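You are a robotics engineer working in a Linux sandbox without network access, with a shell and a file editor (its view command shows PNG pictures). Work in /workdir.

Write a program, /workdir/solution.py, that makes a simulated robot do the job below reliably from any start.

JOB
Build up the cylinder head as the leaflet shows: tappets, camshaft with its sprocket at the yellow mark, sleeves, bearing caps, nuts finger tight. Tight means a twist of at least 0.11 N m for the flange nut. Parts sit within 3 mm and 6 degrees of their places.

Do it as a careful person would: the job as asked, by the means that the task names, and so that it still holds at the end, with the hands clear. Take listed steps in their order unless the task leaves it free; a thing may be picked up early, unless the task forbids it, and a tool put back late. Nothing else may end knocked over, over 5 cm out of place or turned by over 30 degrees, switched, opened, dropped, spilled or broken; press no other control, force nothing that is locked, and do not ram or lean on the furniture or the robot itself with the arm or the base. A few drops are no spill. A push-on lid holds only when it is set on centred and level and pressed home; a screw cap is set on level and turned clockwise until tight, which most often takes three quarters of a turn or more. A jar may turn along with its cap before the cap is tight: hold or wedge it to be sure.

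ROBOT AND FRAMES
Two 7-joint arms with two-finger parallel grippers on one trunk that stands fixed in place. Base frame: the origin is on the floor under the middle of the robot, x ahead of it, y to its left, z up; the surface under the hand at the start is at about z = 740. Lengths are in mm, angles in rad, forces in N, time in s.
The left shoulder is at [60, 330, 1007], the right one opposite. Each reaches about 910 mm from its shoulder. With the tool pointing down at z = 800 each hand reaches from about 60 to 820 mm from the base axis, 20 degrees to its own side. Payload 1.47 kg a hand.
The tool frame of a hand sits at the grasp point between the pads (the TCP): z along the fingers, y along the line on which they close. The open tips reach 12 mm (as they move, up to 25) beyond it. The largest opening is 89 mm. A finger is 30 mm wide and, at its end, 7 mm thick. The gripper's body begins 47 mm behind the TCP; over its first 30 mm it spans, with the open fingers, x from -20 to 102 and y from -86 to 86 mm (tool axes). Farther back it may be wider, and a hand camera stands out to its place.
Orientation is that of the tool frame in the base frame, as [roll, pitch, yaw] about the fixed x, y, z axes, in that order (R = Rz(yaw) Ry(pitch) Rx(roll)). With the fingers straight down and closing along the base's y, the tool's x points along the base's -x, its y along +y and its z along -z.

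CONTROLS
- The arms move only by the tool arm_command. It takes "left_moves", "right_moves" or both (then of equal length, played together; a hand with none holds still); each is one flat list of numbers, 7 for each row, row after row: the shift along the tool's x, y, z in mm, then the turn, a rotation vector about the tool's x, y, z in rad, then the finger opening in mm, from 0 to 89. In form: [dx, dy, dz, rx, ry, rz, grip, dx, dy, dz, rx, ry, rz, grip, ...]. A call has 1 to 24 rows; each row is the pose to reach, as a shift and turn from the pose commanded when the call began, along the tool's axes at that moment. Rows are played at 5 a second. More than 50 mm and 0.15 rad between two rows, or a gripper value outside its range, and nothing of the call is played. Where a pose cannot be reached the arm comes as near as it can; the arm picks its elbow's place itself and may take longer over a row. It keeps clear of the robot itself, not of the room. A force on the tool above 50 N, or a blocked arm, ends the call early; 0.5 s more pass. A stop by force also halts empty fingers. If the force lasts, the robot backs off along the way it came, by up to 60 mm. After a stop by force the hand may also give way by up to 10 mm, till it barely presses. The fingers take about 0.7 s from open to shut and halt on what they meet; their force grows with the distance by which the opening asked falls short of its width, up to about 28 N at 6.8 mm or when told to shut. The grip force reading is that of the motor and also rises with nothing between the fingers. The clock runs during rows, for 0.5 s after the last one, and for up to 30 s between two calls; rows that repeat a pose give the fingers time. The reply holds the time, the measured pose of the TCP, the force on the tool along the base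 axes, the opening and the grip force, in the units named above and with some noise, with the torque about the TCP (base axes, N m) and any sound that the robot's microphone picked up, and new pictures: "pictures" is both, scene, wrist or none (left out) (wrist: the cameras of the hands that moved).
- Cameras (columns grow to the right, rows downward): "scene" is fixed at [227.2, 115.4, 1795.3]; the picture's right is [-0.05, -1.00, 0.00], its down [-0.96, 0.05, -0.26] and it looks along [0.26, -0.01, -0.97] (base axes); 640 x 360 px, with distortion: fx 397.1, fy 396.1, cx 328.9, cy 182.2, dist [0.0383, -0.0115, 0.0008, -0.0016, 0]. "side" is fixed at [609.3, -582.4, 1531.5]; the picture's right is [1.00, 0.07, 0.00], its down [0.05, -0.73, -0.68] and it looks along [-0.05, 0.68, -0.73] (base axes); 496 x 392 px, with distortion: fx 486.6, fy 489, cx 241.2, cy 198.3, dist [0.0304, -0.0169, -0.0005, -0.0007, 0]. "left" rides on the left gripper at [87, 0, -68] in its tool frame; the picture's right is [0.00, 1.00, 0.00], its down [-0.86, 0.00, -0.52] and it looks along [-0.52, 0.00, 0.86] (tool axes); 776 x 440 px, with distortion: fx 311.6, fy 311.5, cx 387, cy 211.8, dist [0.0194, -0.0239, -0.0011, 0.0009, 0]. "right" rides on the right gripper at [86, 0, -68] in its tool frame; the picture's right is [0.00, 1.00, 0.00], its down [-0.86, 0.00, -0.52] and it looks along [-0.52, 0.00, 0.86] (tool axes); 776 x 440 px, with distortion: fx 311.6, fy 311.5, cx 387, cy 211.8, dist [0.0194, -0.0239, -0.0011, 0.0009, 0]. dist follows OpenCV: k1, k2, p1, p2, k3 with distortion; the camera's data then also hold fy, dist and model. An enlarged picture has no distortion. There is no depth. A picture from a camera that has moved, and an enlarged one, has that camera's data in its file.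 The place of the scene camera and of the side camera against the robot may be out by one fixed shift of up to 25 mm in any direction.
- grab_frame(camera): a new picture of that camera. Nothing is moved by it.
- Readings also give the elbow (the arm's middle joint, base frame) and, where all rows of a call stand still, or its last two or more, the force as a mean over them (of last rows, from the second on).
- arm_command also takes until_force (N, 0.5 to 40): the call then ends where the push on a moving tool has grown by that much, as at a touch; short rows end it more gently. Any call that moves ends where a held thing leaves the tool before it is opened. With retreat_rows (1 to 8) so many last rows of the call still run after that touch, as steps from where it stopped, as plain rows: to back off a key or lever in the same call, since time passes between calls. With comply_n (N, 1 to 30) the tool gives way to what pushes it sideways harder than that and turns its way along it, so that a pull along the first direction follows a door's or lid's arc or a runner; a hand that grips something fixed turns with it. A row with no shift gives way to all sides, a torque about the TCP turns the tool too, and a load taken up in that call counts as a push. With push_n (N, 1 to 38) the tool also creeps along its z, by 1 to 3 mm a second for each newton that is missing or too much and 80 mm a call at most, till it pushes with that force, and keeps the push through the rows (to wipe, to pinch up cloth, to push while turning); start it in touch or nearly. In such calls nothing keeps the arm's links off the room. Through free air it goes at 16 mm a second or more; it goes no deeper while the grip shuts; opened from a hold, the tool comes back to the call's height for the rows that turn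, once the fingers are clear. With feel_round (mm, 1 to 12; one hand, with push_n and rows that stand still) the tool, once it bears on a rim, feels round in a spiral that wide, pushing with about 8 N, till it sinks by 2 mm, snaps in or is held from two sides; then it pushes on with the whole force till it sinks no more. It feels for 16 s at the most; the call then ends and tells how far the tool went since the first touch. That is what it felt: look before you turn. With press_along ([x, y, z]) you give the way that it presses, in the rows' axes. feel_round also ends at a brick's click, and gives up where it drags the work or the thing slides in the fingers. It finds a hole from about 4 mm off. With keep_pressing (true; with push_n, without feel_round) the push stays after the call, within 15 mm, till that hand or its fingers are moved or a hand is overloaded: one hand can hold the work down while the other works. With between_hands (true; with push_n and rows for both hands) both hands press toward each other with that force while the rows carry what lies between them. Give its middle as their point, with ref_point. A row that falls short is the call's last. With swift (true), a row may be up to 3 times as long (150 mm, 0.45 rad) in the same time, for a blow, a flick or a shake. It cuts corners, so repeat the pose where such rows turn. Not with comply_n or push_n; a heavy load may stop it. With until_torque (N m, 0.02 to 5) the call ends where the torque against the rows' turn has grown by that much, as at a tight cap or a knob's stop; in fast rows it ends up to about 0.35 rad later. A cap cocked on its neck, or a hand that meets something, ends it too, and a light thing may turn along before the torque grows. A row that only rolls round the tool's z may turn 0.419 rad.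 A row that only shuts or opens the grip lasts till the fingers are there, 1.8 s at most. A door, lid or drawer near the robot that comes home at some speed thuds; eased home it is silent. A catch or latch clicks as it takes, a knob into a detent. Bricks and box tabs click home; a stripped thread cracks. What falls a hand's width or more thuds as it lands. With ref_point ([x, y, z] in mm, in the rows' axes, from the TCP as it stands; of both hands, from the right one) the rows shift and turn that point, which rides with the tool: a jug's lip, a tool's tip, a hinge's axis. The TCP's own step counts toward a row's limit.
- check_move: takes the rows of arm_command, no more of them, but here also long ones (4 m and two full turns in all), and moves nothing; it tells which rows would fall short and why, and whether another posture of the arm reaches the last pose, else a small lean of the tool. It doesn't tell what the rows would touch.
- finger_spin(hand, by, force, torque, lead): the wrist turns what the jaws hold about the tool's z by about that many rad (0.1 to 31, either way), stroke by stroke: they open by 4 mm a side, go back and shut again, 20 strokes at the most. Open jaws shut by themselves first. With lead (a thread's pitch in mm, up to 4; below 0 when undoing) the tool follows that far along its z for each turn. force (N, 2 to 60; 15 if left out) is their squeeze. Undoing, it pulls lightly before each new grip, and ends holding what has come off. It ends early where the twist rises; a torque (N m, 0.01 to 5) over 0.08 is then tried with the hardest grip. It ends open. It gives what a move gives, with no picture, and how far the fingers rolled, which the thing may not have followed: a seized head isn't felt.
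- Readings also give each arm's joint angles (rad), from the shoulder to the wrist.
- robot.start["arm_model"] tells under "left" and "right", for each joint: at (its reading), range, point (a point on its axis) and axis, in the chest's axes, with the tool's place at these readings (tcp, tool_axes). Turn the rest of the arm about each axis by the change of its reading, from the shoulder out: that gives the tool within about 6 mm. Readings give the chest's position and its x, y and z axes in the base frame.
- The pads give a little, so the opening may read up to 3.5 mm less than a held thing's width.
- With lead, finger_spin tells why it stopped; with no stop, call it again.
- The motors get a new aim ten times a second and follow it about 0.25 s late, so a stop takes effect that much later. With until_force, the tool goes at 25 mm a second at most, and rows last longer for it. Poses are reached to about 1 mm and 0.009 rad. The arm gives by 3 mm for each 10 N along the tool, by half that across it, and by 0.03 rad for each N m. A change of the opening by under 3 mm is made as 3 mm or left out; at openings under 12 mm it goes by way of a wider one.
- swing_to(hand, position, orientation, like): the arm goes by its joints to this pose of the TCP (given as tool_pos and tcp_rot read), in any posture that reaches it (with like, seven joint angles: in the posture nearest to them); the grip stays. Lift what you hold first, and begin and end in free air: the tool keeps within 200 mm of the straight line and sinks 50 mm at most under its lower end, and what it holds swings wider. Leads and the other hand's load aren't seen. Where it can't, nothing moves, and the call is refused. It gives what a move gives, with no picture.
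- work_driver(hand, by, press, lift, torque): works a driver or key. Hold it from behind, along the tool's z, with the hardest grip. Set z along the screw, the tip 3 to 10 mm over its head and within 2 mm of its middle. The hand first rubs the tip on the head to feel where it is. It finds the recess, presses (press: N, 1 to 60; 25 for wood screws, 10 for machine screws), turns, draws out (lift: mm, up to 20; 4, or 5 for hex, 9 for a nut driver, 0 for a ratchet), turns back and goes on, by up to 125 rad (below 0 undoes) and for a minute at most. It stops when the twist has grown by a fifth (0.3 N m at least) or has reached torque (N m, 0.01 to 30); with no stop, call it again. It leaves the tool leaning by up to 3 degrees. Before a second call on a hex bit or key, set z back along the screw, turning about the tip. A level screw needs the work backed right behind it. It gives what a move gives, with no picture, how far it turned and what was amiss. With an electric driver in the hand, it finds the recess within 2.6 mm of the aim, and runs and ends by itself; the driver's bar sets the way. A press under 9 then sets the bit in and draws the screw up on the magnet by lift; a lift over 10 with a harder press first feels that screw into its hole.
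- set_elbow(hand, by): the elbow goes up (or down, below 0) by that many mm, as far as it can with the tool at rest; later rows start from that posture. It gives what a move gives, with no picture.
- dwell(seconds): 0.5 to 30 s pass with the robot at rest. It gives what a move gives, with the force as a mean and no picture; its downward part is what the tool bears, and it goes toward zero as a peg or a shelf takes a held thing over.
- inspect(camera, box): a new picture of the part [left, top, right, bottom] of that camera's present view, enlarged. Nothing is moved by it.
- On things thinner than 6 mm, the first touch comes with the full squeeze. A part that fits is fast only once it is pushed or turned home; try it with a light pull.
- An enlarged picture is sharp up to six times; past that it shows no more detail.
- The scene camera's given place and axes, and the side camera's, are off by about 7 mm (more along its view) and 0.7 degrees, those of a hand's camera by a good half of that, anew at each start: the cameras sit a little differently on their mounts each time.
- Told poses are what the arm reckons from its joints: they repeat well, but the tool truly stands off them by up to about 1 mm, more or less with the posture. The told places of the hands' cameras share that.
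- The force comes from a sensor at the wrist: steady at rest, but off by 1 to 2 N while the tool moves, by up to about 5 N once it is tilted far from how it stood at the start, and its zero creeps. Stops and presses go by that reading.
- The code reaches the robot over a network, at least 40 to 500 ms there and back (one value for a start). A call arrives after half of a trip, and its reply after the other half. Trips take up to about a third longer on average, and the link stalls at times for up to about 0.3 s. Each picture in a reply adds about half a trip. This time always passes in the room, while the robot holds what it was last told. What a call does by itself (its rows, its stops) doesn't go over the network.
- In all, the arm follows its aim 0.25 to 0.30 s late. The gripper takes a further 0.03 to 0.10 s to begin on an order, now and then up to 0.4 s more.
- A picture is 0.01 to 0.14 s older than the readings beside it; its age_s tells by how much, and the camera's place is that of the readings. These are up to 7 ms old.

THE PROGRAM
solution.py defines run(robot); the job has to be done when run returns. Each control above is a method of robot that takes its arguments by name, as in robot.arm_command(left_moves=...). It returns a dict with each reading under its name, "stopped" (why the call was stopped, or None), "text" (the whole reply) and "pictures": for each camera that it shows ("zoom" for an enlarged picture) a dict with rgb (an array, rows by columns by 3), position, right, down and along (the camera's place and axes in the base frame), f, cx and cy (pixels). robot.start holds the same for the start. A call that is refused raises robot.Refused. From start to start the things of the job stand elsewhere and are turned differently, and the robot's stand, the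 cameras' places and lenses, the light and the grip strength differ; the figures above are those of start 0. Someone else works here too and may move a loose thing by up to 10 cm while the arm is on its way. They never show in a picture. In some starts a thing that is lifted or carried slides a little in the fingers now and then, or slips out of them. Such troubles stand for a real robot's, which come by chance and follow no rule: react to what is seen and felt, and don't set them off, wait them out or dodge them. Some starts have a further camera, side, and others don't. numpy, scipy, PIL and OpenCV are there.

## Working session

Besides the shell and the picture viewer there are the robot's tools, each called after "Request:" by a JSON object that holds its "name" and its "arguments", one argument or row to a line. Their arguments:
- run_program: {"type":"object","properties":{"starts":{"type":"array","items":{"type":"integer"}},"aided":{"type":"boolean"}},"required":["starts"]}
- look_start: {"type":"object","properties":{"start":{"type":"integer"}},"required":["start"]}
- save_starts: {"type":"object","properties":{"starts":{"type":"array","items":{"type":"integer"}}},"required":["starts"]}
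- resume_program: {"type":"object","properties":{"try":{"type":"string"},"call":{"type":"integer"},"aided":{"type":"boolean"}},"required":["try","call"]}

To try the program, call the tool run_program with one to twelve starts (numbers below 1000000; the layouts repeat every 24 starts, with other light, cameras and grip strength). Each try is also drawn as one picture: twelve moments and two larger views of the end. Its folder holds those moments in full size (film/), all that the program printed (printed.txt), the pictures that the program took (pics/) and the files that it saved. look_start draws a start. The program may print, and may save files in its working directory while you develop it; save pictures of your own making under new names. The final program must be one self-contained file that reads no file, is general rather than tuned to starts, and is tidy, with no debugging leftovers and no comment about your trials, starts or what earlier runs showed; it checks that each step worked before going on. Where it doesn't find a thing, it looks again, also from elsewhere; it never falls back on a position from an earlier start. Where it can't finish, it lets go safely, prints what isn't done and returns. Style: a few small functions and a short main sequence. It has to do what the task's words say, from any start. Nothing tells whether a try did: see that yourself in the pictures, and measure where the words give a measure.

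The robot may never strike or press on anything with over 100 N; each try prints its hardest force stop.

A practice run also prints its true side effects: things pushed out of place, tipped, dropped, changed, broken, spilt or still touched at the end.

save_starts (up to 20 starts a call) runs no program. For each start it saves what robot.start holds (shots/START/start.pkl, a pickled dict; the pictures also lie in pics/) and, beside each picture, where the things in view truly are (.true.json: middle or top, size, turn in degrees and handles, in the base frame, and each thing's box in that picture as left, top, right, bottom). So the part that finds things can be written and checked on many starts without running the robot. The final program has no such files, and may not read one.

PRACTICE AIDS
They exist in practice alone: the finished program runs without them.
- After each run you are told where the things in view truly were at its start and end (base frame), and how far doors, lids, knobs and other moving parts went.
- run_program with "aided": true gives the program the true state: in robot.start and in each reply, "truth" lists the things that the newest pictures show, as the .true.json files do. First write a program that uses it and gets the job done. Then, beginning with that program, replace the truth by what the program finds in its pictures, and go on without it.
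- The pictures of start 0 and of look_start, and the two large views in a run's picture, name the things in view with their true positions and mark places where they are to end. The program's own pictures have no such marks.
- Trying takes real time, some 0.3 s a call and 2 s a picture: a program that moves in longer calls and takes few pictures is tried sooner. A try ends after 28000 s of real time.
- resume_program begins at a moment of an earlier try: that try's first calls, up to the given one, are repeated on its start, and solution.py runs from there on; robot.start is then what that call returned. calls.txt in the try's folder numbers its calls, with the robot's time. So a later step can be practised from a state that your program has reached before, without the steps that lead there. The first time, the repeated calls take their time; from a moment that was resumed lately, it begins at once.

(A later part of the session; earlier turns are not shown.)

```bash
cd /workdir && cat src/a_geometry.py src/b_vision.py
```

```text
"""Build up the cylinder head: tappets, camshaft, sleeves, bearing caps, nuts.

Poses are 4x4 matrices in the base frame, lengths mm, angles rad. The head's own
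frame has x towards the yellow mark, y towards the leaflet and z up from the bench.
"""
import itertools
from dataclasses import dataclass, field
from functools import lru_cache

import cv2
import numpy as np
from numpy.linalg import inv, norm
from scipy.ndimage import find_objects, label, map_coordinates, maximum_filter
from scipy.optimize import least_squares
from scipy.spatial.transform import Rotation

BENCH = 740.0
QUARTER = np.pi / 2


class Trouble(Exception):
    """A step did not work."""


# ---------------------------------------------------------------- geometry

def frame(x=0.0, y=0.0, z=0.0, yaw=0.0, pitch=0.0, roll=0.0):
    pose = np.eye(4)
    pose[:3, :3] = Rotation.from_euler("xyz", [roll, pitch, yaw]).as_matrix()
    pose[:3, 3] = x, y, z
    return pose


def from_twist(twist):
    """The pose for a shift and a rotation vector."""
    pose = frame(*twist[:3])
    pose[:3, :3] = Rotation.from_rotvec(twist[3:]).as_matrix()
    return pose


def to_twist(pose):
    return np.r_[pose[:3, 3], Rotation.from_matrix(pose[:3, :3]).as_rotvec()]


def apply(pose, points):
    return np.asarray(points, float) @ pose[:3, :3].T + pose[:3, 3]


def raised(pose, by):
    return frame(z=by) @ pose


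def heading(pose):
    return np.arctan2(pose[1, 0], pose[0, 0])


def apart(a, b):
    return norm(a[:3, 3] - b[:3, 3])


def unit(vectors):
    return vectors / (norm(vectors, axis=-1, keepdims=True) + 1e-9)


def outline(corners, spacing):
    """Points along a closed polygon, each followed by the direction of its side."""
    rows = []
    for a, b in zip(corners, np.roll(corners, -1, axis=0)):
        count = int(np.ceil(norm(b - a) / spacing - 1e-6))
        rows += [np.r_[a + (b - a) * (k + 0.5) / count, unit(b - a)] for k in range(count)]
    return np.array(rows)


def ring(radius, z, x=0.0, y=0.0, sides=32, spacing=9.0):
    angles = np.arange(sides) * 2 * np.pi / sides
    return outline(np.c_[x + radius * np.cos(angles), y + radius * np.sin(angles), np.full(sides, z)], spacing)


@dataclass
class Solid:
    """A box about the origin of `pose` whose four edges along z are rounded."""
    pose: np.ndarray
    half: tuple
    radius: float = 0.0

    def moved(self, pose):
        return Solid(pose @ self.pose, self.half, self.radius)

    def rim(self, z, spacing):
        corners = []
        for k, signs in enumerate([(1, 1), (-1, 1), (-1, -1), (1, -1)]):
            centre = (np.array(self.half[:2]) - self.radius) * signs
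            for angle in np.linspace(k, k + 1, 9) * QUARTER:
                corners.append([*(centre + self.radius * np.array([np.cos(angle), np.sin(angle)])), z])
        rows = outline(np.array(corners), spacing)
        return np.c_[apply(self.pose, rows[:, :3]), rows[:, 3:] @ self.pose[:3, :3].T]

    def flanks(self, eye, spacing):
        """The two lines that bound a cylinder as seen from `eye`."""
        x, y, _ = apply(inv(self.pose), eye)
        spread = np.arccos(min(1.0, self.radius / (np.hypot(x, y) + 1e-9)))
        heights = np.arange(spacing / 2 - self.half[2], self.half[2], spacing)
        points = [[self.radius * np.cos(a), self.radius * np.sin(a), z]
                  for a in np.arctan2(y, x) + np.array([-spread, spread]) for z in heights]
        return np.c_[apply(self.pose, points), np.tile(self.pose[:3, 2], (len(points), 1))]

    def skin(self, spacing):
        axes = [np.linspace(-h, h, 1 + int(np.ceil(2 * h / spacing))) for h in self.half]
        points = np.array(list(itertools.product(*axes)))
        return apply(self.pose, points[(np.abs(points) >= np.array(self.half) - 1e-6).any(1)])


def block(x0, x1, y0, y1, z0, z1, radius=0.0):
    half = abs(x1 - x0) / 2, abs(y1 - y0) / 2, abs(z1 - z0) / 2
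    return Solid(frame((x0 + x1) / 2, (y0 + y1) / 2, (z0 + z1) / 2), half, radius)


def post(radius, z0, z1, x=0.0, y=0.0):
    return Solid(frame(x, y, (z0 + z1) / 2), (radius, radius, (z1 - z0) / 2), radius)


def rod(radius, x0, x1, y=0.0, z=0.0):
    return Solid(frame((x0 + x1) / 2, y, z, pitch=QUARTER), (radius, radius, (x1 - x0) / 2), radius)


def distance_to(solids):
    """A function that gives each point's distance from the nearest solid, negative inside."""
    poses = np.array([inv(s.pose) for s in solids])
    halves = np.array([s.half for s in solids])[:, :, None]
    radii = np.array([s.radius for s in solids])[:, None]

    def distance(points):
        x, y, z = (np.abs(poses[:, :3, :3] @ points.T + poses[:, :3, 3:]) - halves).transpose(1, 0, 2)
        return corner(corner(x + radii, y + radii) - radii, z).min(0)

    def corner(a, b):
        return np.hypot(np.maximum(a, 0), np.maximum(b, 0)) + np.minimum(np.maximum(a, b), 0)

    return distance


@dataclass(eq=False)
class Shape:
    """What a part looks like: its body, its sharp edges and the height of its main face."""
    name: str
    solids: list
    edges: np.ndarray
    face: float
    cylinders: list = field(default_factory=list)

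    def placed(self, pose):
        return [solid.moved(pose) for solid in self.solids]

    def visible(self, pose, eye, blockers=()):
        """The edge points that can be seen from `eye`, and the edges' directions there."""
        local_eye = apply(inv(pose), eye)
        rows = np.vstack([self.edges] + [c.flanks(local_eye, 2.0) for c in self.cylinders])
        points, directions = apply(pose, rows[:, :3]), rows[:, 3:] @ pose[:3, :3].T
        distance = distance_to(self.placed(pose) + list(blockers))
        rays, length = unit(eye - points), norm(eye - points, axis=1) - 30
        travelled, clear = np.full(len(points), 1.0), np.ones(len(points), bool)
        for step in range(16):
            going = clear & (travelled < length)
            room = distance(points[going] + rays[going] * travelled[going, None])
            clear[going] = room > -0.25
            travelled[going] += np.maximum(room, 1.0 + step / 2)
        return points[clear], directions[clear]


# ---------------------------------------------------------------- the parts

BORES = {-119: 14.0, -81: 16.5, -19: 16.5, 19: 14.0, 81: 14.0, 119: 16.5}   # x: tappet radius
TOWERS = (-50, 50)
STUD_Y = 26
BORE_RIM, TOWER_TOP, STUD_TOP = 76.0, 109.7, 139.0


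def head_shape():
    body = block(-148, 148, -57.5, 57.5, 6, 66)
    solids, edges = [block(-171, 171, -72, 72, 0, 6), body], [body.rim(body.half[2], 3.0)]
    for x, radius in BORES.items():
        solids.append(post(radius + 3.5, 60, BORE_RIM, x))
        edges += [ring(radius + 3.5, BORE_RIM, x), ring(radius + 1.25, BORE_RIM, x)]
    for x in TOWERS:
        tower = block(x - 9.75, x + 9.75, -35.75, 35.75, 60, TOWER_TOP, 9.75)
        top = tower.rim(tower.half[2], 2.0)
        solids.append(tower)
        edges += [top[np.abs(top[:, 1]) > 14], ring(6.65, TOWER_TOP, x, -STUD_Y)]
        for y in (-STUD_Y, STUD_Y):
            solids += [post(4, TOWER_TOP, STUD_TOP - 2, x, y), post(3, STUD_TOP - 2, STUD_TOP, x, y)]
            edges.append(ring(3, STUD_TOP, x, y))
    return Shape("head", solids, np.vstack(edges), BORE_RIM)


def tappet_shape(name, radius):
    body = post(radius, 0, 28)
    return Shape(name, [body], np.vstack([ring(radius, 28, sides=64), ring(radius, 0)]), 28, [body])


def sleeve_shape():
    body = post(6, 0, 16)
    return Shape("sleeve", [body], np.vstack([ring(r, z) for r in (4.3, 6) for z in (0, 16)]), 16, [body])


def cap_shape():
    """The arrow and the wide hole are at -y, as on the head."""
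    body = block(-9.85, 9.85, -35.85, 35.85, 0, 20, 9.85)
    arrow = outline(np.array([[0, -8.5, 20.3], [6, 3.5, 20.3], [-6, 3.5, 20.3]]), 1.5)
    foot = body.rim(-10, 4.0)
    edges = [body.rim(10, 2.0), foot[np.abs(foot[:, 1]) > 14], ring(6.7, 20, y=-STUD_Y), ring(4.75, 20, y=STUD_Y), arrow]
    return Shape("bearing cap", [body], np.vstack(edges), 20)


def nut_shape():
    """Two flats face along y."""
    edges = [ring(7.5, 11.5, sides=6, spacing=0.8), ring(4.3, 11.5), ring(9, 2), ring(9, 0), ring(4.3, 0)]
    return Shape("nut", [post(9, 0, 2), post(6.9, 2, 11.5)], np.vstack(edges), 11.5)


def lobe_outline(x, angle):
    """A base circle and a smaller nose circle, `angle` from +y towards +z, joined by their tangents."""
    normals = np.array([[0, np.cos(a), np.sin(a)] for a in np.arange(40) * np.pi / 20])
    nose = 12 * np.array([0, np.cos(angle), np.sin(angle)])
    return outline(np.where((normals @ nose + 7 > 13)[:, None], nose + 7 * normals, 13 * normals) + [x, 0, 0], 2.5)


def camshaft_shape():
    """The axis is x, with the origin midway between the journals and the sprocket at +x."""
    cylinders = [rod(10.3, -135, 155)] + [rod(12, x - 11, x + 11) for x in TOWERS]
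    solids = cylinders + [rod(15.5, 36, 39), rod(15.5, 61, 64), rod(25, 155, 162)]
    edges = [s.rim(end * s.half[2], 9.0) for s in solids for end in (-1, 1)]
    for x, angle in zip(BORES, np.radians([266, 26, 146, 26, 146, 266])):
        solids = solids + [rod(13, x - 6, x + 6), rod(7, x - 6, x + 6, 12 * np.cos(angle), 12 * np.sin(angle))]
        edges += [lobe_outline(x - 6, angle), lobe_outline(x + 6, angle)]
    return Shape("camshaft", solids, np.vstack(edges), 0, cylinders)


HEAD, CAMSHAFT, SLEEVE, CAP, NUT = head_shape(), camshaft_shape(), sleeve_shape(), cap_shape(), nut_shape()
SMALL_TAPPET, LARGE_TAPPET = tappet_shape("small tappet", 14.0), tappet_shape("large tappet", 16.5)


def tip_length(gap):
    """How far the finger tips stand out beyond the TCP; they swing on 55 mm links."""
    return np.sqrt(55 ** 2 - (gap / 2 - 9) ** 2) - 30


def finger_solids(gap):
    tip, solids = tip_length(gap), []
    for side in (-1, 1):
        for width, thickness, near, far in (15, 7, 0, 45), (8, 13, 11, 30), (14, 20, 27, 60), (8, 31, 38, 60):
            solids.append(block(-width, width, side * gap / 2, side * (gap / 2 + thickness), tip - far, tip - near))
    return solids


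def body_solids(gap):
    """The finger links, the gripper's housing with the box on its back, and the camera."""
    links = 52 + 0.45 * gap
    return [block(-8, 8, -links, links, -80, -32), block(-22, 28, -52, 52, -85, -47), block(-37, 38, -52, 52, -200, -85),
            block(-56, -28, -17, 17, -125, -86), block(70, 110, -25, 25, -110, -55)]

# ---------------------------------------------------------------- vision

class View:
    """One picture of a hand camera. `told` is the camera's pose as reported, `pose` as corrected."""

    def __init__(self, picture, correction, fingers=()):
        self.rgb = cv2.GaussianBlur(picture["rgb"].astype(np.float32), (0, 0), 0.8)
        self.told = frame(*picture["position"])
        self.told[:3, :3] = Rotation.from_matrix(np.c_[picture["right"], picture["down"], picture["along"]]).as_matrix()
        self.pose = self.told @ correction
        self.eye = self.pose[:3, 3]
        self.focal = np.array([picture["f"], picture.get("fy", picture["f"])])
        self.centre = np.array([picture["cx"], picture["cy"]])
        self.size = np.array(self.rgb.shape[1::-1])
        self.lens = np.zeros(5) if picture.get("dist") is None else picture["dist"]
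        self.fingers = list(fingers)

    def project(self, points, pose=None):
        local = apply(inv(self.pose if pose is None else pose), points)
        x, y = np.clip(local[:, :2] / np.maximum(local[:, 2:], 1.0), -1.5, 1.5).T
        k1, k2, p1, p2, k3 = self.lens
        r2 = x * x + y * y
        bulge = 1 + r2 * (k1 + r2 * (k2 + r2 * k3))
        bent = np.c_[x * bulge + 2 * p1 * x * y + p2 * (r2 + 2 * x * x), y * bulge + 2 * p2 * x * y + p1 * (r2 + 2 * y * y)]
        return bent * self.focal + self.centre

    def inside(self, pixels, margin=4):
        return ((pixels > margin) & (pixels < self.size - 1 - margin)).all(-1)

    def pixel_size(self, point):
        return apply(inv(self.pose), point)[2] / self.focal[0]

    def colours(self, pixels):
        return np.stack([map_coordinates(self.rgb[..., c], [pixels[..., 1], pixels[..., 0]], order=1, mode="nearest")
                         for c in range(3)], -1)

    def from_above(self, centre, half, step):
        """The level square about `centre` as if seen from straight above (columns x, rows y)."""
        ticks = np.arange(-int(half / step), int(half / step) + 1) * step
        x, y = np.meshgrid(ticks, ticks)
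        pixels = self.project(centre + np.c_[x.ravel(), y.ravel(), np.zeros(x.size)]).reshape(*x.shape, 2)
        blur = step / self.pixel_size(centre) / 2
        rgb = cv2.GaussianBlur(self.rgb, (0, 0), blur) if blur > 0.7 else self.rgb
        return cv2.remap(rgb, pixels.astype(np.float32), None, cv2.INTER_LINEAR), self.inside(pixels), ticks

    def covered(self, solids, centre, ticks, margin=0):
        """Which cells of such a square the solids hide."""
        step, mask = ticks[1] - ticks[0], np.zeros((len(ticks),) * 2, np.uint8)
        for solid in solids:
            rays = solid.skin(1000) - self.eye
            points = self.eye + rays * (centre[2] - self.eye[2]) / np.minimum(rays[:, 2:], -5)
            cells = np.round(((points - centre)[:, :2] - ticks[0]) / step).astype(np.int32)
            cv2.fillConvexPoly(mask, cv2.convexHull(cells), 1)
        return cv2.dilate(mask, np.ones((1 + 2 * int(margin / step),) * 2, np.uint8)) > 0


def edge_field(rgb):
    """Edge directions as doubled-angle vectors, of length near 1 at a clear edge in brightness and colour."""
    total = 0
    for layer, contrast in (rgb.mean(2), 6.0), (rgb[..., 0] - rgb[..., 2], 6.0):
        dx, dy = (cv2.Sobel(layer, cv2.CV_32F, *order) / 8 for order in ((1, 0), (0, 1)))
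        total = total + np.array([dx * dx - dy * dy, 2 * dx * dy]) / (dx * dx + dy * dy + contrast ** 2) / 2
    return total


def search(view, shape, guess, half, turns=(0.0,), step=None, count=1, blockers=()):
    """Slide and turn the shape's edges over the picture, up to `half` from `guess`; the best poses."""
    centre = apply(guess, [0, 0, shape.face])
    radius = norm(shape.edges[:, :3] - [0, 0, shape.face], axis=1).max() * 1.2
    step = max(step or radius / 120, view.pixel_size(centre))
    rgb, valid, ticks = view.from_above(centre, half + radius, step)
    edges = edge_field(rgb) * cv2.erode(valid.astype(np.uint8), None)
    reach = int(radius / step)
    best, best_turn = np.full(valid.shape, -1.0), np.zeros(valid.shape)
    pivot = frame(*guess[:3, 3])
    for turn in turns:
        points, directions = shape.visible(pivot @ frame(yaw=turn) @ inv(pivot) @ guess, view.eye, blockers)
        start, end = (view.eye + (p - view.eye) * (centre[2] - view.eye[2]) / (p[:, 2:] - view.eye[2])
                      for p in (points, points + directions / 10))
        angle = 2 * np.arctan2(*(end - start)[:, 1::-1].T)
        cells = np.clip(np.round((start - centre)[:, :2] / step).astype(int) + reach, 0, 2 * reach)
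        score = np.zeros(valid.shape)
        for layer, weights in zip(edges, (-np.cos(angle), -np.sin(angle))):
            kernel = np.zeros((2 * reach + 1,) * 2, np.float32)
            np.add.at(kernel, (cells[:, 1], cells[:, 0]), weights / max(len(points), 1))
            score += cv2.filter2D(layer.astype(np.float32), -1, kernel, borderType=cv2.BORDER_CONSTANT)
        best_turn[score > best] = turn
        best = np.maximum(best, score)
    best[~valid | (np.maximum(*np.meshgrid(abs(ticks), abs(ticks))) > half)] = -1
    rows, columns = np.nonzero((best == maximum_filter(best, max(3, int(10 / step)))) & (best > 0.1))
    order = np.argsort(-best[rows, columns])[:count]
    return [frame(ticks[c], ticks[r]) @ pivot @ frame(yaw=best_turn[r, c]) @ inv(pivot) @ guess
            for r, c in zip(rows[order], columns[order])]


def edge_offsets(view, pixels, normals, span):
    """How far along its normal the clearest near edge lies from each pixel; nan where there is none."""
    steps = np.arange(-span - 1, span + 1.01, 0.5)
    line = pixels[:, None] + normals[:, None] * steps[:, None]
    along = normals[:, None, ::-1] * [1, -1]
    profile = np.mean([view.colours(line + k * along) for k in (-1.5, 0, 1.5)], 0)
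    slope = norm(profile[:, 2:] - profile[:, :-2], axis=2)
    before, here, after = slope[:, :-2], slope[:, 1:-1], slope[:, 2:]
    peaks = (here >= before) & (here > after) & (here > 4.0)
    merit = peaks * here / (here + 12.0) * np.exp(-(steps[2:-2] / span) ** 2)
    pick = np.arange(len(pixels)), merit.argmax(1)
    exact = (before[pick] - after[pick]) / np.minimum(before[pick] - 2 * here[pick] + after[pick], -1e-6) / 4
    return np.where(peaks[pick], steps[2:-2][pick[1]] + exact, np.nan)


LEVEL = np.array([5, 5, 0, 0, 0, 0.2])   # how far a fit may shift (mm) and turn (rad) a level part
FREE = np.array([5, 5, 5, 0.1, 0.1, 0.1])


def refine(view, shape, guess, slack=LEVEL, span=1.5, blockers=(), axes=None):
    """Fit the shape's edges to the picture, with `slack` along and about `axes` (its own if left out).

    Gives the pose and the share of the edges that were found."""
    axes = guess if axes is None else axes
    twist, pixel = np.zeros(6), view.pixel_size(guess[:3, 3])
    points, directions = shape.visible(guess, view.eye, view.fingers + list(blockers))
    shown = view.inside(view.project(points)) & (norm(np.cross(directions, unit(points - view.eye)), axis=1) > 0.3)
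    points, directions = points[shown], directions[shown]
    if len(points) < 20:
        return guess, 0.0
    along = unit(view.project(points + directions / 10) - view.project(points))
    normals, local = along[:, ::-1] * [-1, 1], apply(inv(axes), points)

    def pixels_at(twist):
        return view.project(apply(axes @ from_twist(twist * slack), local))

    for width in np.geomspace(max(span / pixel, 2.5), 2.0, 5):
        pixels = pixels_at(twist)
        offsets = edge_offsets(view, pixels, normals, width)
        found = np.isfinite(offsets)
        jacobian = np.stack([((pixels_at(twist + d) - pixels) * normals).sum(1) / 0.01 for d in np.eye(6) * 0.01], 1)[found]
        change = np.zeros(6)
        for _ in range(5):
            weights = 0.2 / (1 + ((offsets[found] - jacobian @ change) / (width / 3)) ** 2)
            change = np.linalg.solve(jacobian.T * weights @ jacobian + np.eye(6), jacobian.T * weights @ offsets[found] - twist)
        twist += change
    offsets = edge_offsets(view, pixels_at(twist), normals, 3.0 + 0.3 / pixel)
    return axes @ from_twist(twist * slack) @ inv(axes) @ guess, float(np.mean(np.abs(offsets) < 0.7 + 0.15 / pixel))
```

```bash
cd /workdir && cat src/c_hand.py src/d_parts.py
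```

```text
# ---------------------------------------------------------------- the arms

CLEAR, CRUISE = 918.0, 955.0   # TCP heights at which the fingers, and all that they may hold, are above the studs


def attitude(yaw, lean=0.0, roll=0.0):
    """Fingers down with the camera towards `yaw`, tips swung that way by `lean` and sideways by `roll`."""
    return frame(yaw=yaw, pitch=-lean, roll=np.pi + roll)


def angles_of(pose):
    return Rotation.from_matrix((pose @ frame(roll=np.pi))[:3, :3]).as_euler("xyz")


def line(start, goal, step):
    """Poses at most `step` apart on the straight way to `goal`."""
    turn = angles_of(goal) - angles_of(start)
    count = 1 + int(max(apart(start, goal) / step, norm(turn) / 0.13))
    return [frame(*start[:3, 3] + share * (goal - start)[:3, 3], *(angles_of(start) + share * turn)[::-1]) @ attitude(0)
            for share in np.arange(1, count + 1) / count]


class Hand:
    """One arm with its gripper and camera."""

    def __init__(self, robot, side):
        self.robot, self.side, self.reply = robot, side, robot.start
        self.outward = 1 if side == "left" else -1
        self.shoulder = np.array(robot.start["chest position"]) + [60, 330 * self.outward, 0]
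        self.grip = 89.0
        self.correction = np.eye(4)
        self.lens = View(robot.start["pictures"][side], self.correction)
        self.mount = inv(self.pose) @ self.lens.told
        self.rest = frame(300, 400 * self.outward, 1120) @ attitude(0)
        self.head = None

    def reading(self, name):
        return np.array(self.reply[f"{self.side}_{name}"])

    @property
    def pose(self):
        return frame(*self.reading("tool_pos"), *self.reading("tcp_rot")[::-1])

    @property
    def gap(self):
        return float(self.reading("finger_gap"))

    def bearing(self, pose):
        return np.arctan2(*(pose[:3, 3] - self.shoulder)[1::-1])

    def comfort(self, pose):
        """Room left (as mm) before the arm is stretched, folded up, straight in the wrist or wound up."""
        axis = pose[:3, 2]
        flange = pose[:3, 3] - 247 * axis - self.shoulder
        outward = unit(flange - axis * (flange @ axis))
        wrist = flange - 76 * outward
        span, level = norm(wrist), norm(wrist[:2])
        slope = np.arctan2(wrist[2], level) - np.arccos(np.clip((span ** 2 + 34700) / (702.4 * span), -1, 1)) - 0.22
        forearm = np.r_[np.cos(slope) * wrist[:2] / level, np.sin(slope)]
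        yaw = angles_of(pose)[2]
        return min(644 - span, level - 200, 150 * (forearm @ outward - 0.3),
                   100 * (2.5 - max(abs(yaw), abs(yaw - self.bearing(pose)))))

    def within_reach(self, pose):
        """The pose, moved towards or away from the shoulder as far as the arm needs."""
        way = np.r_[unit((pose[:3, 3] - self.shoulder)[:2]), 0]
        shifted = [frame(*way * by) @ pose for by in sorted(range(-300, 301, 5), key=abs)]
        return next((p for p in shifted if self.comfort(p) > 5), pose)

    def play(self, poses, grips=None, **options):
        """One row for each pose; tells whether the call was stopped."""
        back, grips = inv(self.pose), grips or [self.grip] * len(poses)
        rows = [float(v) for pose, grip in zip(poses, grips) for v in (*to_twist(back @ pose), grip)]
        self.grip = grips[-1]
        self.reply = self.robot.arm_command(**{f"{self.side}_moves": rows}, **options)
        return self.reply["stopped"] is not None

    def move(self, *goals, step=45.0):
        """Go straight from pose to pose through free air."""
        path = [pose for start, goal in zip((self.pose, *goals), goals) for pose in line(start, goal, step)]
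        for first in range(0, len(path), 24):
            if self.play(path[first:first + 24]):
                raise Trouble(f"the {self.side} arm was {self.reply['stopped']}")

    def feel(self, goal, force=6.0, step=2.5):
        """Go slowly to the pose; tells whether something was met on the way."""
        path = line(self.pose, goal, step)
        return any(self.play(path[first:first + 24], until_force=force) for first in range(0, len(path), 24))

    def set_grip(self, gap):
        self.play([self.pose], [max(0.0, gap)])

    def settle(self, goal):
        """Go to the pose and take out what the arm falls short by."""
        self.move(goal, step=20.0)
        for _ in range(3):
            if apart(self.pose, goal) > 0.25:
                self.play([goal] * 2)
        if apart(self.pose, goal) > 3:
            raise Trouble(f"the {self.side} arm fell short")

    def way_up(self, pose):
        clear = raised(pose, max(0.0, CLEAR - pose[2, 3]))
        return [clear, self.within_reach(raised(clear, max(0.0, CRUISE - clear[2, 3])))]

    def travel(self, goal, step=45.0):
        """Go up, across and down to the pose."""
        self.move(*self.way_up(self.pose), *self.way_up(goal)[::-1], goal, step=step)

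    def swing_to_rest(self):
        """Take a fresh posture, elbow up and wrist unwound."""
        swivel = -self.outward * float(self.bearing(self.rest))
        self.reply = self.robot.swing_to(hand=self.side, position=self.rest[:3, 3].tolist(), orientation=[np.pi, 0.0, 0.0],
                                         like=[swivel, -0.7, 0.0, 2.2, 0.0, 1.6, swivel])

    def park(self):
        if apart(self.pose, self.rest) > 10:
            self.travel(self.rest)
            self.swing_to_rest()

    def look(self, at=None, width=None):
        """A picture, enlarged to about `width` mm around the point `at` if that is given."""
        if at is None:
            picture = self.robot.grab_frame(camera=self.side)["pictures"][self.side]
        else:
            self.lens.pose = self.pose @ self.mount @ self.correction
            size = self.lens.size
            half = size * np.clip(width / self.lens.pixel_size(at) / size[0], 1 / 6, 0.9) / 2
            centre = np.clip(self.lens.project([at])[0], half, size - half)
            box = [int(v) for v in (*(centre - half), *(centre + half))]
            picture = self.robot.inspect(camera=self.side, box=box)["pictures"]["zoom"]
        return View(picture, self.correction, [s.moved(self.pose) for s in finger_solids(self.gap)])

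    def camera_over(self, point, height, yaw=0.0, lean=0.54):
        """The tool pose, within reach, that has the camera `height` above the point."""
        turned = attitude(yaw, lean)
        return self.within_reach(frame(*point + [0, 0, height] - (turned @ self.mount)[:3, 3]) @ turned)


# ---------------------------------------------------------------- finding the head

def fit_head(hand, guess, play):
    """The head's pose as one enlarged picture shows it; `play` is how far off the guess may be."""
    view = hand.look(apply(guess, [0, 0, 100]), 360)
    starts = [pose for by in (-8, 0, 8) for pose in search(view, HEAD, raised(guess, by), play, np.radians([-2, -1, 0, 1, 2]))]
    fits = [refine(view, HEAD, refine(view, HEAD, pose, FREE, 3.0)[0], FREE) for pose in starts]
    return view, *max(fits + [(guess, 0.0)], key=lambda fit: fit[1])


def find_head(hand):
    for x, y in (520, 40), (400, 40), (560, 200), (400, 200):
        hand.move(hand.camera_over(np.array([x, y * hand.outward, BENCH]), 470))
        view = hand.look()
        for pose in search(view, HEAD, frame(x + 60, 0, BENCH, -QUARTER), 330, np.radians(np.arange(-30, 31, 2)), count=3):
            pose = search(view, HEAD, pose, 30, np.radians([-2, -1, 0, 1, 2]))[0]
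            _, pose, score = fit_head(hand, pose, 20)
            if score > 0.5:
                return frame(*pose[:2, 3], BENCH, heading(pose))
    raise Trouble("the cylinder head was not found")


def calibrate(hand, guess):
    """See the head from several sides; find where it stands and how the camera really sits on the hand."""
    sightings = []
    for turn, lean, ahead in (0.0, 0.1, 60), (-1.1, 0.5, 0), (0.0, 0.7, -40), (1.1, 0.5, 0):
        yaw = hand.bearing(guess) * 0.7 + turn
        hand.move(hand.camera_over(apply(guess, [0, ahead, 0]), 370, yaw, lean))
        view, pose, score = fit_head(hand, guess, 20)
        if score > 0.5:
            points = HEAD.visible(pose, view.eye, view.fingers)[0][::5]
            points = points[view.inside(view.project(points))]
            sightings.append((view, apply(inv(pose), points), view.project(points), view.pixel_size(pose[:3, 3])))
    if len(sightings) < 3:
        raise Trouble(f"the {hand.side} camera did not see the head well")

    def misfit(values):
        head, correction = guess @ frame(*values[:4]), from_twist(values[4:])
        errors = [(view.project(apply(head, points), view.told @ correction) - pixels).ravel() * size / np.sqrt(len(points))
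                  for view, points, pixels, size in sightings]
        return np.concatenate(errors + [[(head[2, 3] - BENCH) * 0.3], values[4:7] * 0.03, values[7:] * 20])

    values = least_squares(misfit, np.zeros(10), x_scale=[1, 1, 1, 0.01, 1, 1, 1, 0.01, 0.01, 0.01]).x
    hand.head, hand.correction = guess @ frame(*values[:4]), from_twist(values[4:])


# ---------------------------------------------------------------- finding the loose parts

LOOKS = {CAP: np.radians(np.arange(0, 360, 6)), NUT: np.radians([0, 15, 30, 45]),
         SMALL_TAPPET: [0.0], LARGE_TAPPET: [0.0], SLEEVE: [0.0]}   # the turns in which a part looks different
LOOKOUTS = [(-140, -230), (-240, 0), (140, -230), (240, 0), (0, -300), (300, -160), (-300, -160), (100, 120), (-100, 120)]
CAMSHAFT_REST = [block(-75, 75, -28, 28, -34, -26)] + [block(x - 8, x + 8, -28, 28, -34, 0) for x in TOWERS]


@dataclass(eq=False)
class Part:
    shape: Shape
    pose: np.ndarray

    @property
    def solids(self):
        return self.shape.placed(self.pose)

    @property
    def top(self):
        return apply(self.pose, [0, 0, self.shape.face])


class Cell:
    """The two hands and all that is known about the bench. Mounted parts are in the head's frame."""

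    def __init__(self, robot):
        self.hands = [Hand(robot, side) for side in ("left", "right")]
        self.head, self.loose, self.mounted, self.rest = None, [], [], []

    def built(self, head):
        return [solid for part in self.mounted for solid in part.shape.placed(head @ part.pose)]

    def solids(self, without=None):
        loose = [solid for part in self.loose if part is not without for solid in part.solids]
        return HEAD.placed(self.head) + self.built(self.head) + self.rest + loose

    def clear_for(self, hand):
        for other in self.hands:
            if other is not hand:
                other.park()
        return hand


def unlike_wood(rgb, valid):
    """Which cells show bare wood, and which differ clearly from the wood around them."""
    warmth = np.log((rgb[..., 0] + 5) / (rgb[..., 2] + 5))
    warm = valid & (warmth > 0.2)
    usual = np.median(warmth[warm])
    wood = (valid & (abs(warmth - usual) < 0.55 * usual) & (rgb[..., 0] > 0.5 * np.median(rgb[warm, 0]))).astype(np.float32)
    ground = cv2.GaussianBlur(rgb * wood[..., None], (0, 0), 10) / (cv2.GaussianBlur(wood, (0, 0), 10)[..., None] + 1e-6)
    ratio = np.log((rgb + 10) / (ground + 10))
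    return wood > 0, valid & ((abs(ratio).max(2) > 0.5) | (abs(ratio[..., 0] - ratio[..., 2]) > 0.55 * usual))


def islands(odd, wood):
    """The boxes of the small odd patches that have mostly wood around them."""
    patches, _ = label(cv2.morphologyEx(odd.astype(np.uint8), cv2.MORPH_CLOSE, None))
    for number, box in enumerate(find_objects(patches), 1):
        patch = (patches == number).astype(np.uint8)
        if patch.sum() > 20 and all(0 < side.start and side.stop < min(len(odd), side.start + 80) for side in box):
            shore = cv2.dilate(patch, None, iterations=7) > cv2.dilate(patch, None, iterations=2)
            if wood[shore].mean() > 0.62:
                yield box


def is_brass(view, pose):
    wall = apply(pose, np.vstack([ring(5.2, z)[:, :3] for z in (11, 16)]))
    red, _, blue = view.colours(view.project(wall)).T + 5
    return np.median(red / blue) > 1.6


def locate(view, shape, guess, play, turns=(0.0,), count=1):
    """Fits of a part that stands near `guess`, as (pose, score), the best first."""
    fits = [refine(view, shape, pose) for pose in search(view, shape, guess, play, turns, count=count, blockers=view.fingers)]
    if shape is CAP:
        fits += [refine(view, shape, pose @ frame(yaw=np.pi)) for pose, _ in fits]
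    return sorted(fits, key=lambda fit: -fit[1])


def identify(hand, cell, point, size):
    """Enlarge a spot on the bench and note the parts that stand there."""
    view, fits = hand.look(point, 2 * size + 70), []
    for shape, turns in LOOKS.items():
        if shape is not CAP or size > 50:
            fits += [(score, Part(shape, pose)) for pose, score in locate(view, shape, frame(*point[:2], BENCH), size / 2 + 8, turns, 2)
                     if score > 0.5 and (shape not in (NUT, SLEEVE) or is_brass(view, pose) == (shape is SLEEVE))]
    for _, part in sorted(fits, key=lambda fit: -fit[0]):
        if distance_to(cell.solids())(np.array([part.pose[:3, 3] + [0, 0, 5]]))[0] > 5:
            cell.loose.append(part)


def take_stock(hand, cell, half=300):
    """Forget the parts that have gone from under the camera, and add those that are new there."""
    view = hand.look()
    centre = np.r_[view.eye[:2], BENCH + 10]
    rgb, valid, ticks = view.from_above(centre, half, 1.5)
    valid &= ~view.covered(view.fingers + HEAD.placed(cell.head) + cell.built(cell.head), centre, ticks, 4)
    wood, odd = unlike_wood(rgb, valid)
    for part in list(cell.loose):
        place = view.covered(part.solids, centre, ticks)
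        if place.sum() > 50 and valid[place].mean() > 0.9 and odd[place].mean() < 0.1 and apart(part.pose, frame(*centre)) < half - 40:
            cell.loose.remove(part)
    known = view.covered(cell.solids(), centre, ticks, 6)
    for rows, columns in islands(odd & ~known, wood & ~known):
        size = max(np.ptp(ticks[rows]), np.ptp(ticks[columns]))
        identify(hand, cell, centre + [ticks[columns].mean(), ticks[rows].mean(), 0], size)


def find_camshaft(hand, cell):
    view = hand.look()
    guess = frame(*view.eye[:2], BENCH + 34, heading(cell.head))
    for pose in search(view, CAMSHAFT, guess, 220, np.radians(np.arange(0, 360, 3)), 2.0, 2, view.fingers):
        near = hand.look(pose[:3, 3], 380)
        for pose, score in locate(near, CAMSHAFT, pose, 25, np.radians([-2, -1, 0, 1, 2])):
            if score > 0.4:
                cell.loose.append(Part(CAMSHAFT, pose))
                cell.rest = [solid.moved(pose) for solid in CAMSHAFT_REST]
                return


def survey(cell, x, y):
    """Look straight down on this place, given in the head's frame."""
    hand = cell.clear_for(cell.hands[int(x > 0)])
    hand.travel(hand.camera_over(apply(cell.head, [x, y, 0]), 340))
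    if not any(part.shape is CAMSHAFT for part in cell.loose + cell.mounted):
        find_camshaft(hand, cell)
    take_stock(hand, cell)


def candidates(cell, shape):
    """The loose parts of this shape; where none is known, look from one place after another."""
    for lookout in LOOKOUTS + [None]:
        parts = [part for part in cell.loose if part.shape is shape]
        if parts:
            return parts
        if lookout:
            survey(cell, *lookout)
    raise Trouble(f"no {shape.name} was found")
```

```bash
cd /workdir && cat src/e_plan.py src/f_work.py src/g_main.py src/zdebug.txt dbuild.py
```

```text
# ---------------------------------------------------------------- choosing how to hold a part

LEANS = np.radians([0, 8, 15, 20, 25, 30, 35, 41])
ALL_ROUND = np.radians(np.arange(0, 360, 10))
STROKE = np.pi / 3   # a nut is turned on by one flat at a time


@dataclass
class Grasp:
    pose: np.ndarray   # of the tool, in the part's frame
    width: float
    cost: float


@dataclass
class Handling:
    """How a kind of part is held, and how it goes onto its seat."""
    grasps: list
    pick_turns: list     # turns about the upright that leave the part the same
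    seat_turns: list     # the same for its seat
    entry: float         # height above the seat at which it first meets the head
    drops: list          # heights above the seat at which it may be let go


def pinches(width, height, along, yaws=(0.0,), cost=0.0):
    """Grasps that have the point `along` the edge of the finger tips at `height` on the part's axis."""
    return [Grasp(frame(z=height) @ attitude(yaw, lean) @ frame(-along * min(1, lean / 0.3), 0, -tip_length(width)),
                  width, cost + 12 * abs(lean - 0.15)) for yaw in yaws for lean in LEANS]


def tappet_grasps(width):
    return pinches(width, 17, -3) + pinches(width, 18, 8, cost=3) + pinches(width, 17, -9, cost=3)


def lobe_grasps():
    """Across the lobe that is nearest to the camshaft's balance point, leaning round the shaft."""
    grasps, lobe = [], lobe_outline(0, np.radians(26))[:, :3]
    for yaw, lean in itertools.product((0, np.pi), LEANS):
        tool = frame(18, roll=lean) @ attitude(yaw)
        across = lobe @ tool[:3, 1]
        width = np.ptp(across)
        grasps.append(Grasp(tool @ frame(0, across.min() + width / 2, 14 - tip_length(width)), width, 12 * abs(lean - 0.15)))
    return grasps


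HANDLING = {
    SMALL_TAPPET: Handling(tappet_grasps(28), ALL_ROUND, ALL_ROUND, 20, [2, 5, 8]),
    LARGE_TAPPET: Handling(tappet_grasps(33), ALL_ROUND, ALL_ROUND, 20, [2, 5, 8]),
    CAMSHAFT: Handling(lobe_grasps(), [0], [0], 16, [0]),
    SLEEVE: Handling(pinches(12, 7, -8), ALL_ROUND, ALL_ROUND, 38, [0, 4, 8, 12, 16, 20]),
    CAP: Handling(pinches(19.7, 11, 0, (QUARTER, -QUARTER)) + pinches(71.7, 8, -4, (0, np.pi), 15), [0], [0], 30, [0, 2, 4, 6, 8, 10]),
    NUT: Handling(pinches(13, 4.5, -10), np.arange(6) * STROKE, ALL_ROUND, 9, [0]),
}
SEAT_HEIGHTS = {SMALL_TAPPET: 60, LARGE_TAPPET: 60, CAMSHAFT: 110, SLEEVE: 102, CAP: 110, NUT: 130}


@lru_cache
def gripper_points(shut, wide):
    """Points on the fingers, as they sweep between two openings, and on the rest of the gripper."""
    fingers = [solid.skin(4.5) for solid in finger_solids(shut)[::4] + finger_solids(wide)]
    return np.vstack(fingers), np.vstack([solid.skin(10.0) for solid in body_solids(wide)])


def crowding_near(cell, pose, without):
    """A function that gives the cost of a tool pose near `pose`: infinite where the gripper would touch.

    What lies farther out than the part is not mapped (the leaflet slopes up behind), so reaching over it costs too."""
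    x, y, _ = apply(inv(cell.head), pose[:3, 3])
    beyond = distance_to([block(-900, 900, 0, 500, -500, 0).moved(cell.head @ frame(y=max(90, y + 25), roll=1.0)),
                          block(max(300, x + 40), 900, 0, 500, 0, 200).moved(cell.head)])
    solids = cell.solids(without) + [block(-2000, 2000, -2000, 2000, 0, BENCH)]
    close, near = (distance_to([s for s in solids if distance_to([s])(pose[None, :3, 3])[0] < reach or s is solids[-1]])
                   for reach in (75, 150))

    def crowding(tool, shut, wide):
        fingers, body = (apply(tool, points) for points in gripper_points(shut, wide))
        room = close(fingers).min() - 1
        room = min(room, near(body).min() - 5) if room > 0 else room
        return np.inf if room < 0 else 15 * np.exp(-room / 2) + max(0, -beyond(body).min())

    return crowding


def strain(hand, tool):
    """A cost for working at this pose and coming down to it from above; infinite out of reach."""
    comfort = min(hand.comfort(tool), hand.comfort(raised(tool, CLEAR - tool[2, 3])))
    twist = abs(angles_of(tool)[2] - hand.bearing(tool))
    return np.inf if comfort < 0 else 20 * np.exp(-comfort / 15) + twist ** 2


def cheapest(options, extra):
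    """Of (cost, choice) pairs, the one that is cheapest with the slowly computed `extra(choice)` added."""
    best = np.inf, None
    for cost, choice in sorted(options, key=lambda option: option[0]):
        if cost < best[0]:
            more, result = extra(choice)
            if cost + more < best[0]:
                best = cost + more, result
    return best


@dataclass
class Plan:
    hand: Hand
    part: Part
    grasp: Grasp
    start: np.ndarray   # the part's pose, turned so that the grasp fits it
    goal: np.ndarray    # the same at its seat
    drop: float


def plan_move(cell, part, goal):
    """The easiest way to carry the part to the pose `goal` in one grasp, as (cost, plan)."""
    handling = HANDLING[part.shape]
    sweep = [frame(yaw=a) for a in ((0, -STROKE / 2, -STROKE) if part.shape is NUT else (0,))]
    here, there = crowding_near(cell, part.pose, part), crowding_near(cell, goal, part)

    def picking(hand, grasp):
        starts = [part.pose @ frame(yaw=turn) for turn in handling.pick_turns]
        return cheapest([(strain(hand, start @ grasp.pose), start) for start in starts],
                        lambda start: (here(start @ grasp.pose, grasp.width + 1, grasp.width + 11), start))

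    def letting_go(grasp, seat):
        return cheapest([(drop / 2, drop) for drop in handling.drops], lambda drop: (max(
            there(raised(seat, drop) @ turn @ grasp.pose, grasp.width + 1, grasp.width + 7) for turn in sweep), (seat, drop)))

    def placing(hand, grasp):
        seats = [goal @ frame(yaw=turn) for turn in handling.seat_turns]
        return cheapest([(max(strain(hand, seat @ turn @ grasp.pose) for turn in sweep), seat) for seat in seats],
                        lambda seat: letting_go(grasp, seat))

    def carrying(choice):
        first, start = picking(*choice)
        second, end = placing(*choice) if start is not None else (np.inf, None)
        return first + second, end and Plan(choice[0], part, choice[1], start, *end)

    return cheapest([(grasp.cost, (hand, grasp)) for hand in cell.hands for grasp in handling.grasps], carrying)

# ---------------------------------------------------------------- picking and placing

IN_HAND = np.array([4, 0.5, 4, 0.005, 0.1, 0.01])   # how a part can shift between the pads, in tool axes
ON_BENCH = np.array([2, 2, 1, 0.001, 0.001, 0.004])   # how far the head can be from where an arm reckons it
SEATED = np.array([0.7, 0.7, 5, 0.02, 0.02, 0.02])


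def look_at(hand, shape, pose):
    return hand.look(apply(pose, [0, 0, shape.face]), 250 if shape is CAMSHAFT else 150 if shape is CAP else 80)


def pick(cell, plan):
    """Look at the part from just above, take it and lift it."""
    hand, part, grasp = plan.hand, plan.part, plan.grasp
    hand.grip = grasp.width + 11
    hand.travel(raised(plan.start @ grasp.pose, 40))
    view = look_at(hand, part.shape, plan.start)
    pose, score = (locate(view, part.shape, plan.start, 8) + [(None, 0.0)])[0]
    cell.loose.remove(part)
    if score < 0.45 or abs(to_twist(inv(plan.start) @ pose)[5]) > 0.3:
        raise Trouble(f"the {part.shape.name} is no longer where it was")
    hand.settle(raised(pose @ grasp.pose, 25))
    if hand.feel(pose @ grasp.pose):
        raise Trouble(f"the fingers met something above the {part.shape.name}")
    hand.set_grip(grasp.width - 9)
    if not holds(plan):
        raise Trouble(f"the fingers missed the {part.shape.name}")
    hand.move(raised(hand.pose, 20), step=7.0)


def holds(plan):
    return -4 < plan.hand.gap - plan.grasp.width < 1.5


def see_held(plan, held):
    """The part's pose in the tool's frame, as the camera sees it."""
    hand, shape = plan.hand, plan.part.shape
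    view = look_at(hand, shape, hand.pose @ held)
    pose = hand.pose @ held
    for span in 3.0, 1.0:
        pose, score = refine(view, shape, pose, IN_HAND, span, axes=hand.pose @ frame(z=20))
    if score < 0.4 or not holds(plan):
        raise Trouble(f"the {shape.name} is not in the fingers as it was taken")
    return inv(hand.pose) @ pose


def see_head(cell, hand, point, blockers):
    """The head's pose as seen around this point, which takes out the arm's and the camera's own errors."""
    view = hand.look(point, 220)
    pose, score = refine(view, HEAD, hand.head, ON_BENCH, 2.0, cell.built(hand.head) + blockers)
    return pose if score > 0.4 else hand.head


def insert(cell, plan):
    """Line the part up over its seat and lower it until it may be let go."""
    hand, shape, held = plan.hand, plan.part.shape, inv(plan.grasp.pose)
    seat, entry = inv(cell.head) @ plan.goal, HANDLING[shape].entry
    hand.travel(raised(hand.head @ seat, entry + 10) @ inv(held), 30.0)
    for _ in range(3):
        held = see_held(plan, held)
        head = see_head(cell, hand, apply(plan.goal, [0, 0, entry]), shape.placed(hand.pose @ held))
        home = head @ seat @ inv(held)
        hand.settle(raised(home, entry + 3))
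        if not hand.feel(raised(home, plan.drop)) or hand.pose[2, 3] < home[2, 3] + plan.drop + 1.5:
            return head
        hand.move(raised(home, entry + 10), step=7.0)
    raise Trouble(f"the {shape.name} does not go onto its seat")


def let_go(plan):
    plan.hand.set_grip(plan.grasp.width + 7)
    plan.hand.move(raised(plan.hand.pose, 45), step=10.0)


def see_seated(cell, hand, head, seat):
    """How far the part stands above its seat; infinite if it is not there."""
    view = look_at(hand, seat.shape, head @ seat.pose)
    blockers = [solid for solid in HEAD.placed(head)] + cell.built(head)
    fits = [refine(view, seat.shape, raised(head @ seat.pose, by), SEATED, 1.5, blockers) for by in (0, 4, 8, 14)]
    pose, score = max(fits, key=lambda fit: fit[1])
    return (pose - head @ seat.pose)[2, 3] if score > 0.4 else np.inf


def mount(cell, seat):
    goal = cell.head @ seat.pose
    for part in sorted(candidates(cell, seat.shape), key=lambda part: apart(part.pose, goal)):
        cost, plan = plan_move(cell, part, goal)
        if plan:
            break
    else:
        raise Trouble("no plan")
    cell.clear_for(plan.hand).park()
    pick(cell, plan)
    head = insert(cell, plan)
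    let_go(plan)
    see_seated(cell, plan.hand, head, seat)
    cell.mounted.append(seat)

# ---------------------------------------------------------------- the job

def seats():
    """The parts on their seats, in the head's frame and in the leaflet's order."""
    places = [(SMALL_TAPPET if radius < 15 else LARGE_TAPPET, x, 0) for x, radius in BORES.items()] + [(CAMSHAFT, 0, 0)]
    places += [(SLEEVE, x, -STUD_Y) for x in TOWERS] + [(CAP, x, 0) for x in TOWERS]
    places += [(NUT, x, y) for y in (STUD_Y, -STUD_Y) for x in TOWERS]
    return [Part(shape, frame(x, y, SEAT_HEIGHTS[shape])) for shape, x, y in places]


def get_ready(cell):
    for hand in cell.hands:
        hand.swing_to_rest()
    cell.head = find_head(cell.hands[1])
    for hand in cell.hands[::-1]:
        calibrate(cell.clear_for(hand), cell.head)
    cell.head = cell.hands[0].head
    for lookout in LOOKOUTS[:4]:
        survey(cell, *lookout)


def run(robot):
    cell = Cell(robot)
    get_ready(cell)
    for seat in seats():
        mount(cell, seat)

# ======== debug hooks ========
import pickle,time,sys,base64,traceback,os
np.set_printoptions(precision=2,suppress=True,linewidth=190)
LOG=open('log.txt','w');T0=time.time();CALLS=[0];NPIC=[0];ROBOT=[None]
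def log(*a):print(f'[{CALLS[0]}]',*a,file=LOG,flush=True)
def tw(p):return to_twist(p)*[1,1,1,57.3,57.3,57.3]
class Counting:
    def __init__(s,r):s.r=r;s.start=r.start;s.Refused=r.Refused
    def __getattr__(s,n):
        f=getattr(s.r,n)
        def g(**k):
            r=f(**k);CALLS[0]+=1;s.last=r;return r
        return g
_vi=View.__init__
def vi(self,picture,correction,fingers=()):
    _vi(self,picture,correction,fingers);self.picture=picture;self.correction=correction
View.__init__=vi
_refine=refine
SHOW={'see_held','see_head','see_seated','pick'}
def overlay(view,shape,pose,blockers,name):
    im=view.picture['rgb'][:,:,::-1].copy()
    for u in view.project(shape.visible(pose,view.eye,view.fingers+list(blockers))[0]):
        if abs(u).max()<2000:cv2.circle(im,(int(u[0]*16),int(u[1]*16)),14,(0,255,0),-1,cv2.LINE_AA,4)
    cv2.putText(im,name,(5,15),0,.5,(0,0,255),1);cv2.imwrite(name+'.jpg',im)
def refine(view,shape,guess,slack=LEVEL,span=1.5,blockers=(),axes=None):
    pose,score=_refine(view,shape,guess,slack,span,blockers,axes)
    f=sys._getframe(1);names=[f.f_code.co_name,f.f_back.f_code.co_name]
    who=next((n for n in names if n in SHOW),None)
    if who:
        a=guess if axes is None else axes
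        log('  fit',who,shape.name,'d',tw(inv(a)@pose@inv(guess)@a),'score %.2f'%score)
        name='v%04d_%s'%(CALLS[0],who)
        if who=='see_held' or score>getattr(view,'best',-1):
            view.best=score;overlay(view,shape,pose,blockers,name)
            pickle.dump(dict(pic={k:v for k,v in view.picture.items() if k!='rgb'},corr=view.correction,fingers=[(s.pose,s.half,s.radius) for s in view.fingers],
              blockers=[(s.pose,s.half,s.radius) for s in blockers],shape=shape.name,guess=getattr(view,'guess0',guess),pose=pose,axes=axes,png=cv2.imencode('.png',view.picture['rgb'])[1]),open(name+'.pkl','wb'))
        view.guess0=getattr(view,'guess0',guess)
    return pose,score
_play=Hand.play
def play(self,poses,grips=None,**o):
    r=_play(self,poses,grips,**o);who=sys._getframe(1).f_code.co_name
    if r or who!='move':log('  play',who,self.side[0],len(poses),'err',(self.pose-poses[-1])[:3,3],'z %.1f'%self.pose[2,3],'F',self.reading('wrist_force'),'T',self.reading('torque'),'gap',self.gap,self.reply['stopped'] or '', 'SOUND '+self.reply['text'][self.reply['text'].find('sound'):][:80].replace('\n',' ') if 'sound' in self.reply['text'] else '')
    return r
Hand.play=play
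def wrap(name,before=None,after=None):
    f=globals()[name]
    def g(*a,**k):
        if before:before(*a,**k)
        try:r=f(*a,**k)
        except Trouble as e:
            if not getattr(e,'told',0):log('TROUBLE in',name,e);print('TROUBLE',CALLS[0],name,e);e.told=1
            raise
        if after:after(r,*a,**k)
        return r
    globals()[name]=g
def ang(p):return np.degrees(angles_of(p)).round()
wrap('pick',lambda c,p:log('PICK',p.part.shape.name,p.hand.side,'at',p.start[:2,3],ang(p.start@p.grasp.pose),'->',(inv(c.head)@p.goal)[:2,3].round(),ang(p.goal@p.grasp.pose),'drop',p.drop,'comfort %.0f %.0f'%(p.hand.comfort(p.start@p.grasp.pose),p.hand.comfort(p.goal@p.grasp.pose)),'t %.0f'%(time.time()-T0)))
wrap('insert',None,lambda r,c,p:log('INSERTED joints',p.hand.reading('joint angles')))
wrap('see_seated',None,lambda r,*a:log('SEATED',np.round(r,2)))
wrap('calibrate',None,lambda r,h,g:log('CAL',h.side,h.head[:3,3],np.degrees(heading(h.head)).round(2),tw(h.correction)))
wrap('fit_head',None,lambda r,h,g,p:log('  fit_head',h.side,r[1][:3,3],np.degrees(heading(r[1])).round(2),round(r[2],2)))
wrap('take_stock',None,lambda r,h,c,*a:log('STOCK',[(p.shape.name[:3],*p.pose[:2,3].astype(int).tolist()) for p in c.loose]))
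SH={s.name:s for s in(SMALL_TAPPET,LARGE_TAPPET,SLEEVE,CAP,NUT,CAMSHAFT)}
def checkpoint(cell):
    st=dict(call=CALLS[0],head=cell.head,loose=[(p.shape.name,p.pose) for p in cell.loose],mounted=[(p.shape.name,p.pose) for p in cell.mounted],rest=[(s.pose,s.half,s.radius) for s in cell.rest],
      hands=[dict(head=h.head,correction=h.correction,mount=h.mount,grip=h.grip,lens={k:v for k,v in h.lens.picture.items() if k!='rgb'}) for h in cell.hands])
    pickle.dump(st,open('cp%02d.pkl'%len(cell.mounted),'wb'));log('CHECKPOINT',len(cell.mounted),'call',CALLS[0],'t %.0f'%(time.time()-T0))
wrap('get_ready',None,lambda r,c:checkpoint(c))
def after_mount(r,c,s):
    checkpoint(c)
    if len(c.mounted)>=STOP:raise SystemExit
wrap('mount',None,after_mount)
_run=run
def restore(robot):
    st=pickle.loads(base64.b64decode(RESUME));CALLS[0]=st['call']
    robot.start=dict(robot.start);robot.start['pictures']={s:dict(h['lens'],rgb=np.zeros((440,776,3),np.uint8)) for s,h in zip(('left','right'),st['hands'])}
    robot.start.setdefault('chest position',[0,0,1006.9])
    if 'left_tool_pos' not in robot.start or 'right_tool_pos' not in robot.start:
        r=robot.dwell(seconds=.5);robot.start.update({k:v for k,v in r.items() if k!='pictures'})
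    cell=Cell(robot);cell.head=st['head'];cell.loose=[Part(SH[n],p) for n,p in st['loose']];cell.mounted=[Part(SH[n],p) for n,p in st['mounted']];cell.rest=[Solid(*s) for s in st['rest']]
    for h,d in zip(cell.hands,st['hands']):h.head,h.correction,h.mount,h.grip=d['head'],d['correction'],d['mount'],d['grip']
    return cell
def run(robot):
    robot=ROBOT[0]=Counting(robot)
    try:
        if RESUME:
            cell=restore(robot)
            if 'experiment' in globals():return experiment(cell)
            for seat in seats()[len(cell.mounted):]:mount(cell,seat)
        else:_run(robot)
    except SystemExit:pass
    except Trouble:log(traceback.format_exc())
    print('real %.0f s'%(time.time()-T0))
#!/usr/bin/env python3
# dbuild.py [stop=N] [resume=run/cpNN.pkl] [extra=file]
import sys,glob,base64,pickle,py_compile
o=dict(a.split('=') for a in sys.argv[1:])
s=''.join(open(f).read() for f in sorted(glob.glob('/workdir/src/[a-z]_*.py')))
r=''
if 'resume' in o:b=open(o['resume'],'rb').read();r=base64.b64encode(b).decode();print('resume at call',pickle.loads(b)['call'])
s+=f"\nSTOP={o.get('stop',99)}\nRESUME={r!r}\n"+open('/workdir/src/zdebug.txt').read()
if 'extra' in o:s+=open(o['extra']).read()
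open('/workdir/solution.py','w').write(s);py_compile.compile('/workdir/solution.py',doraise=True)
```

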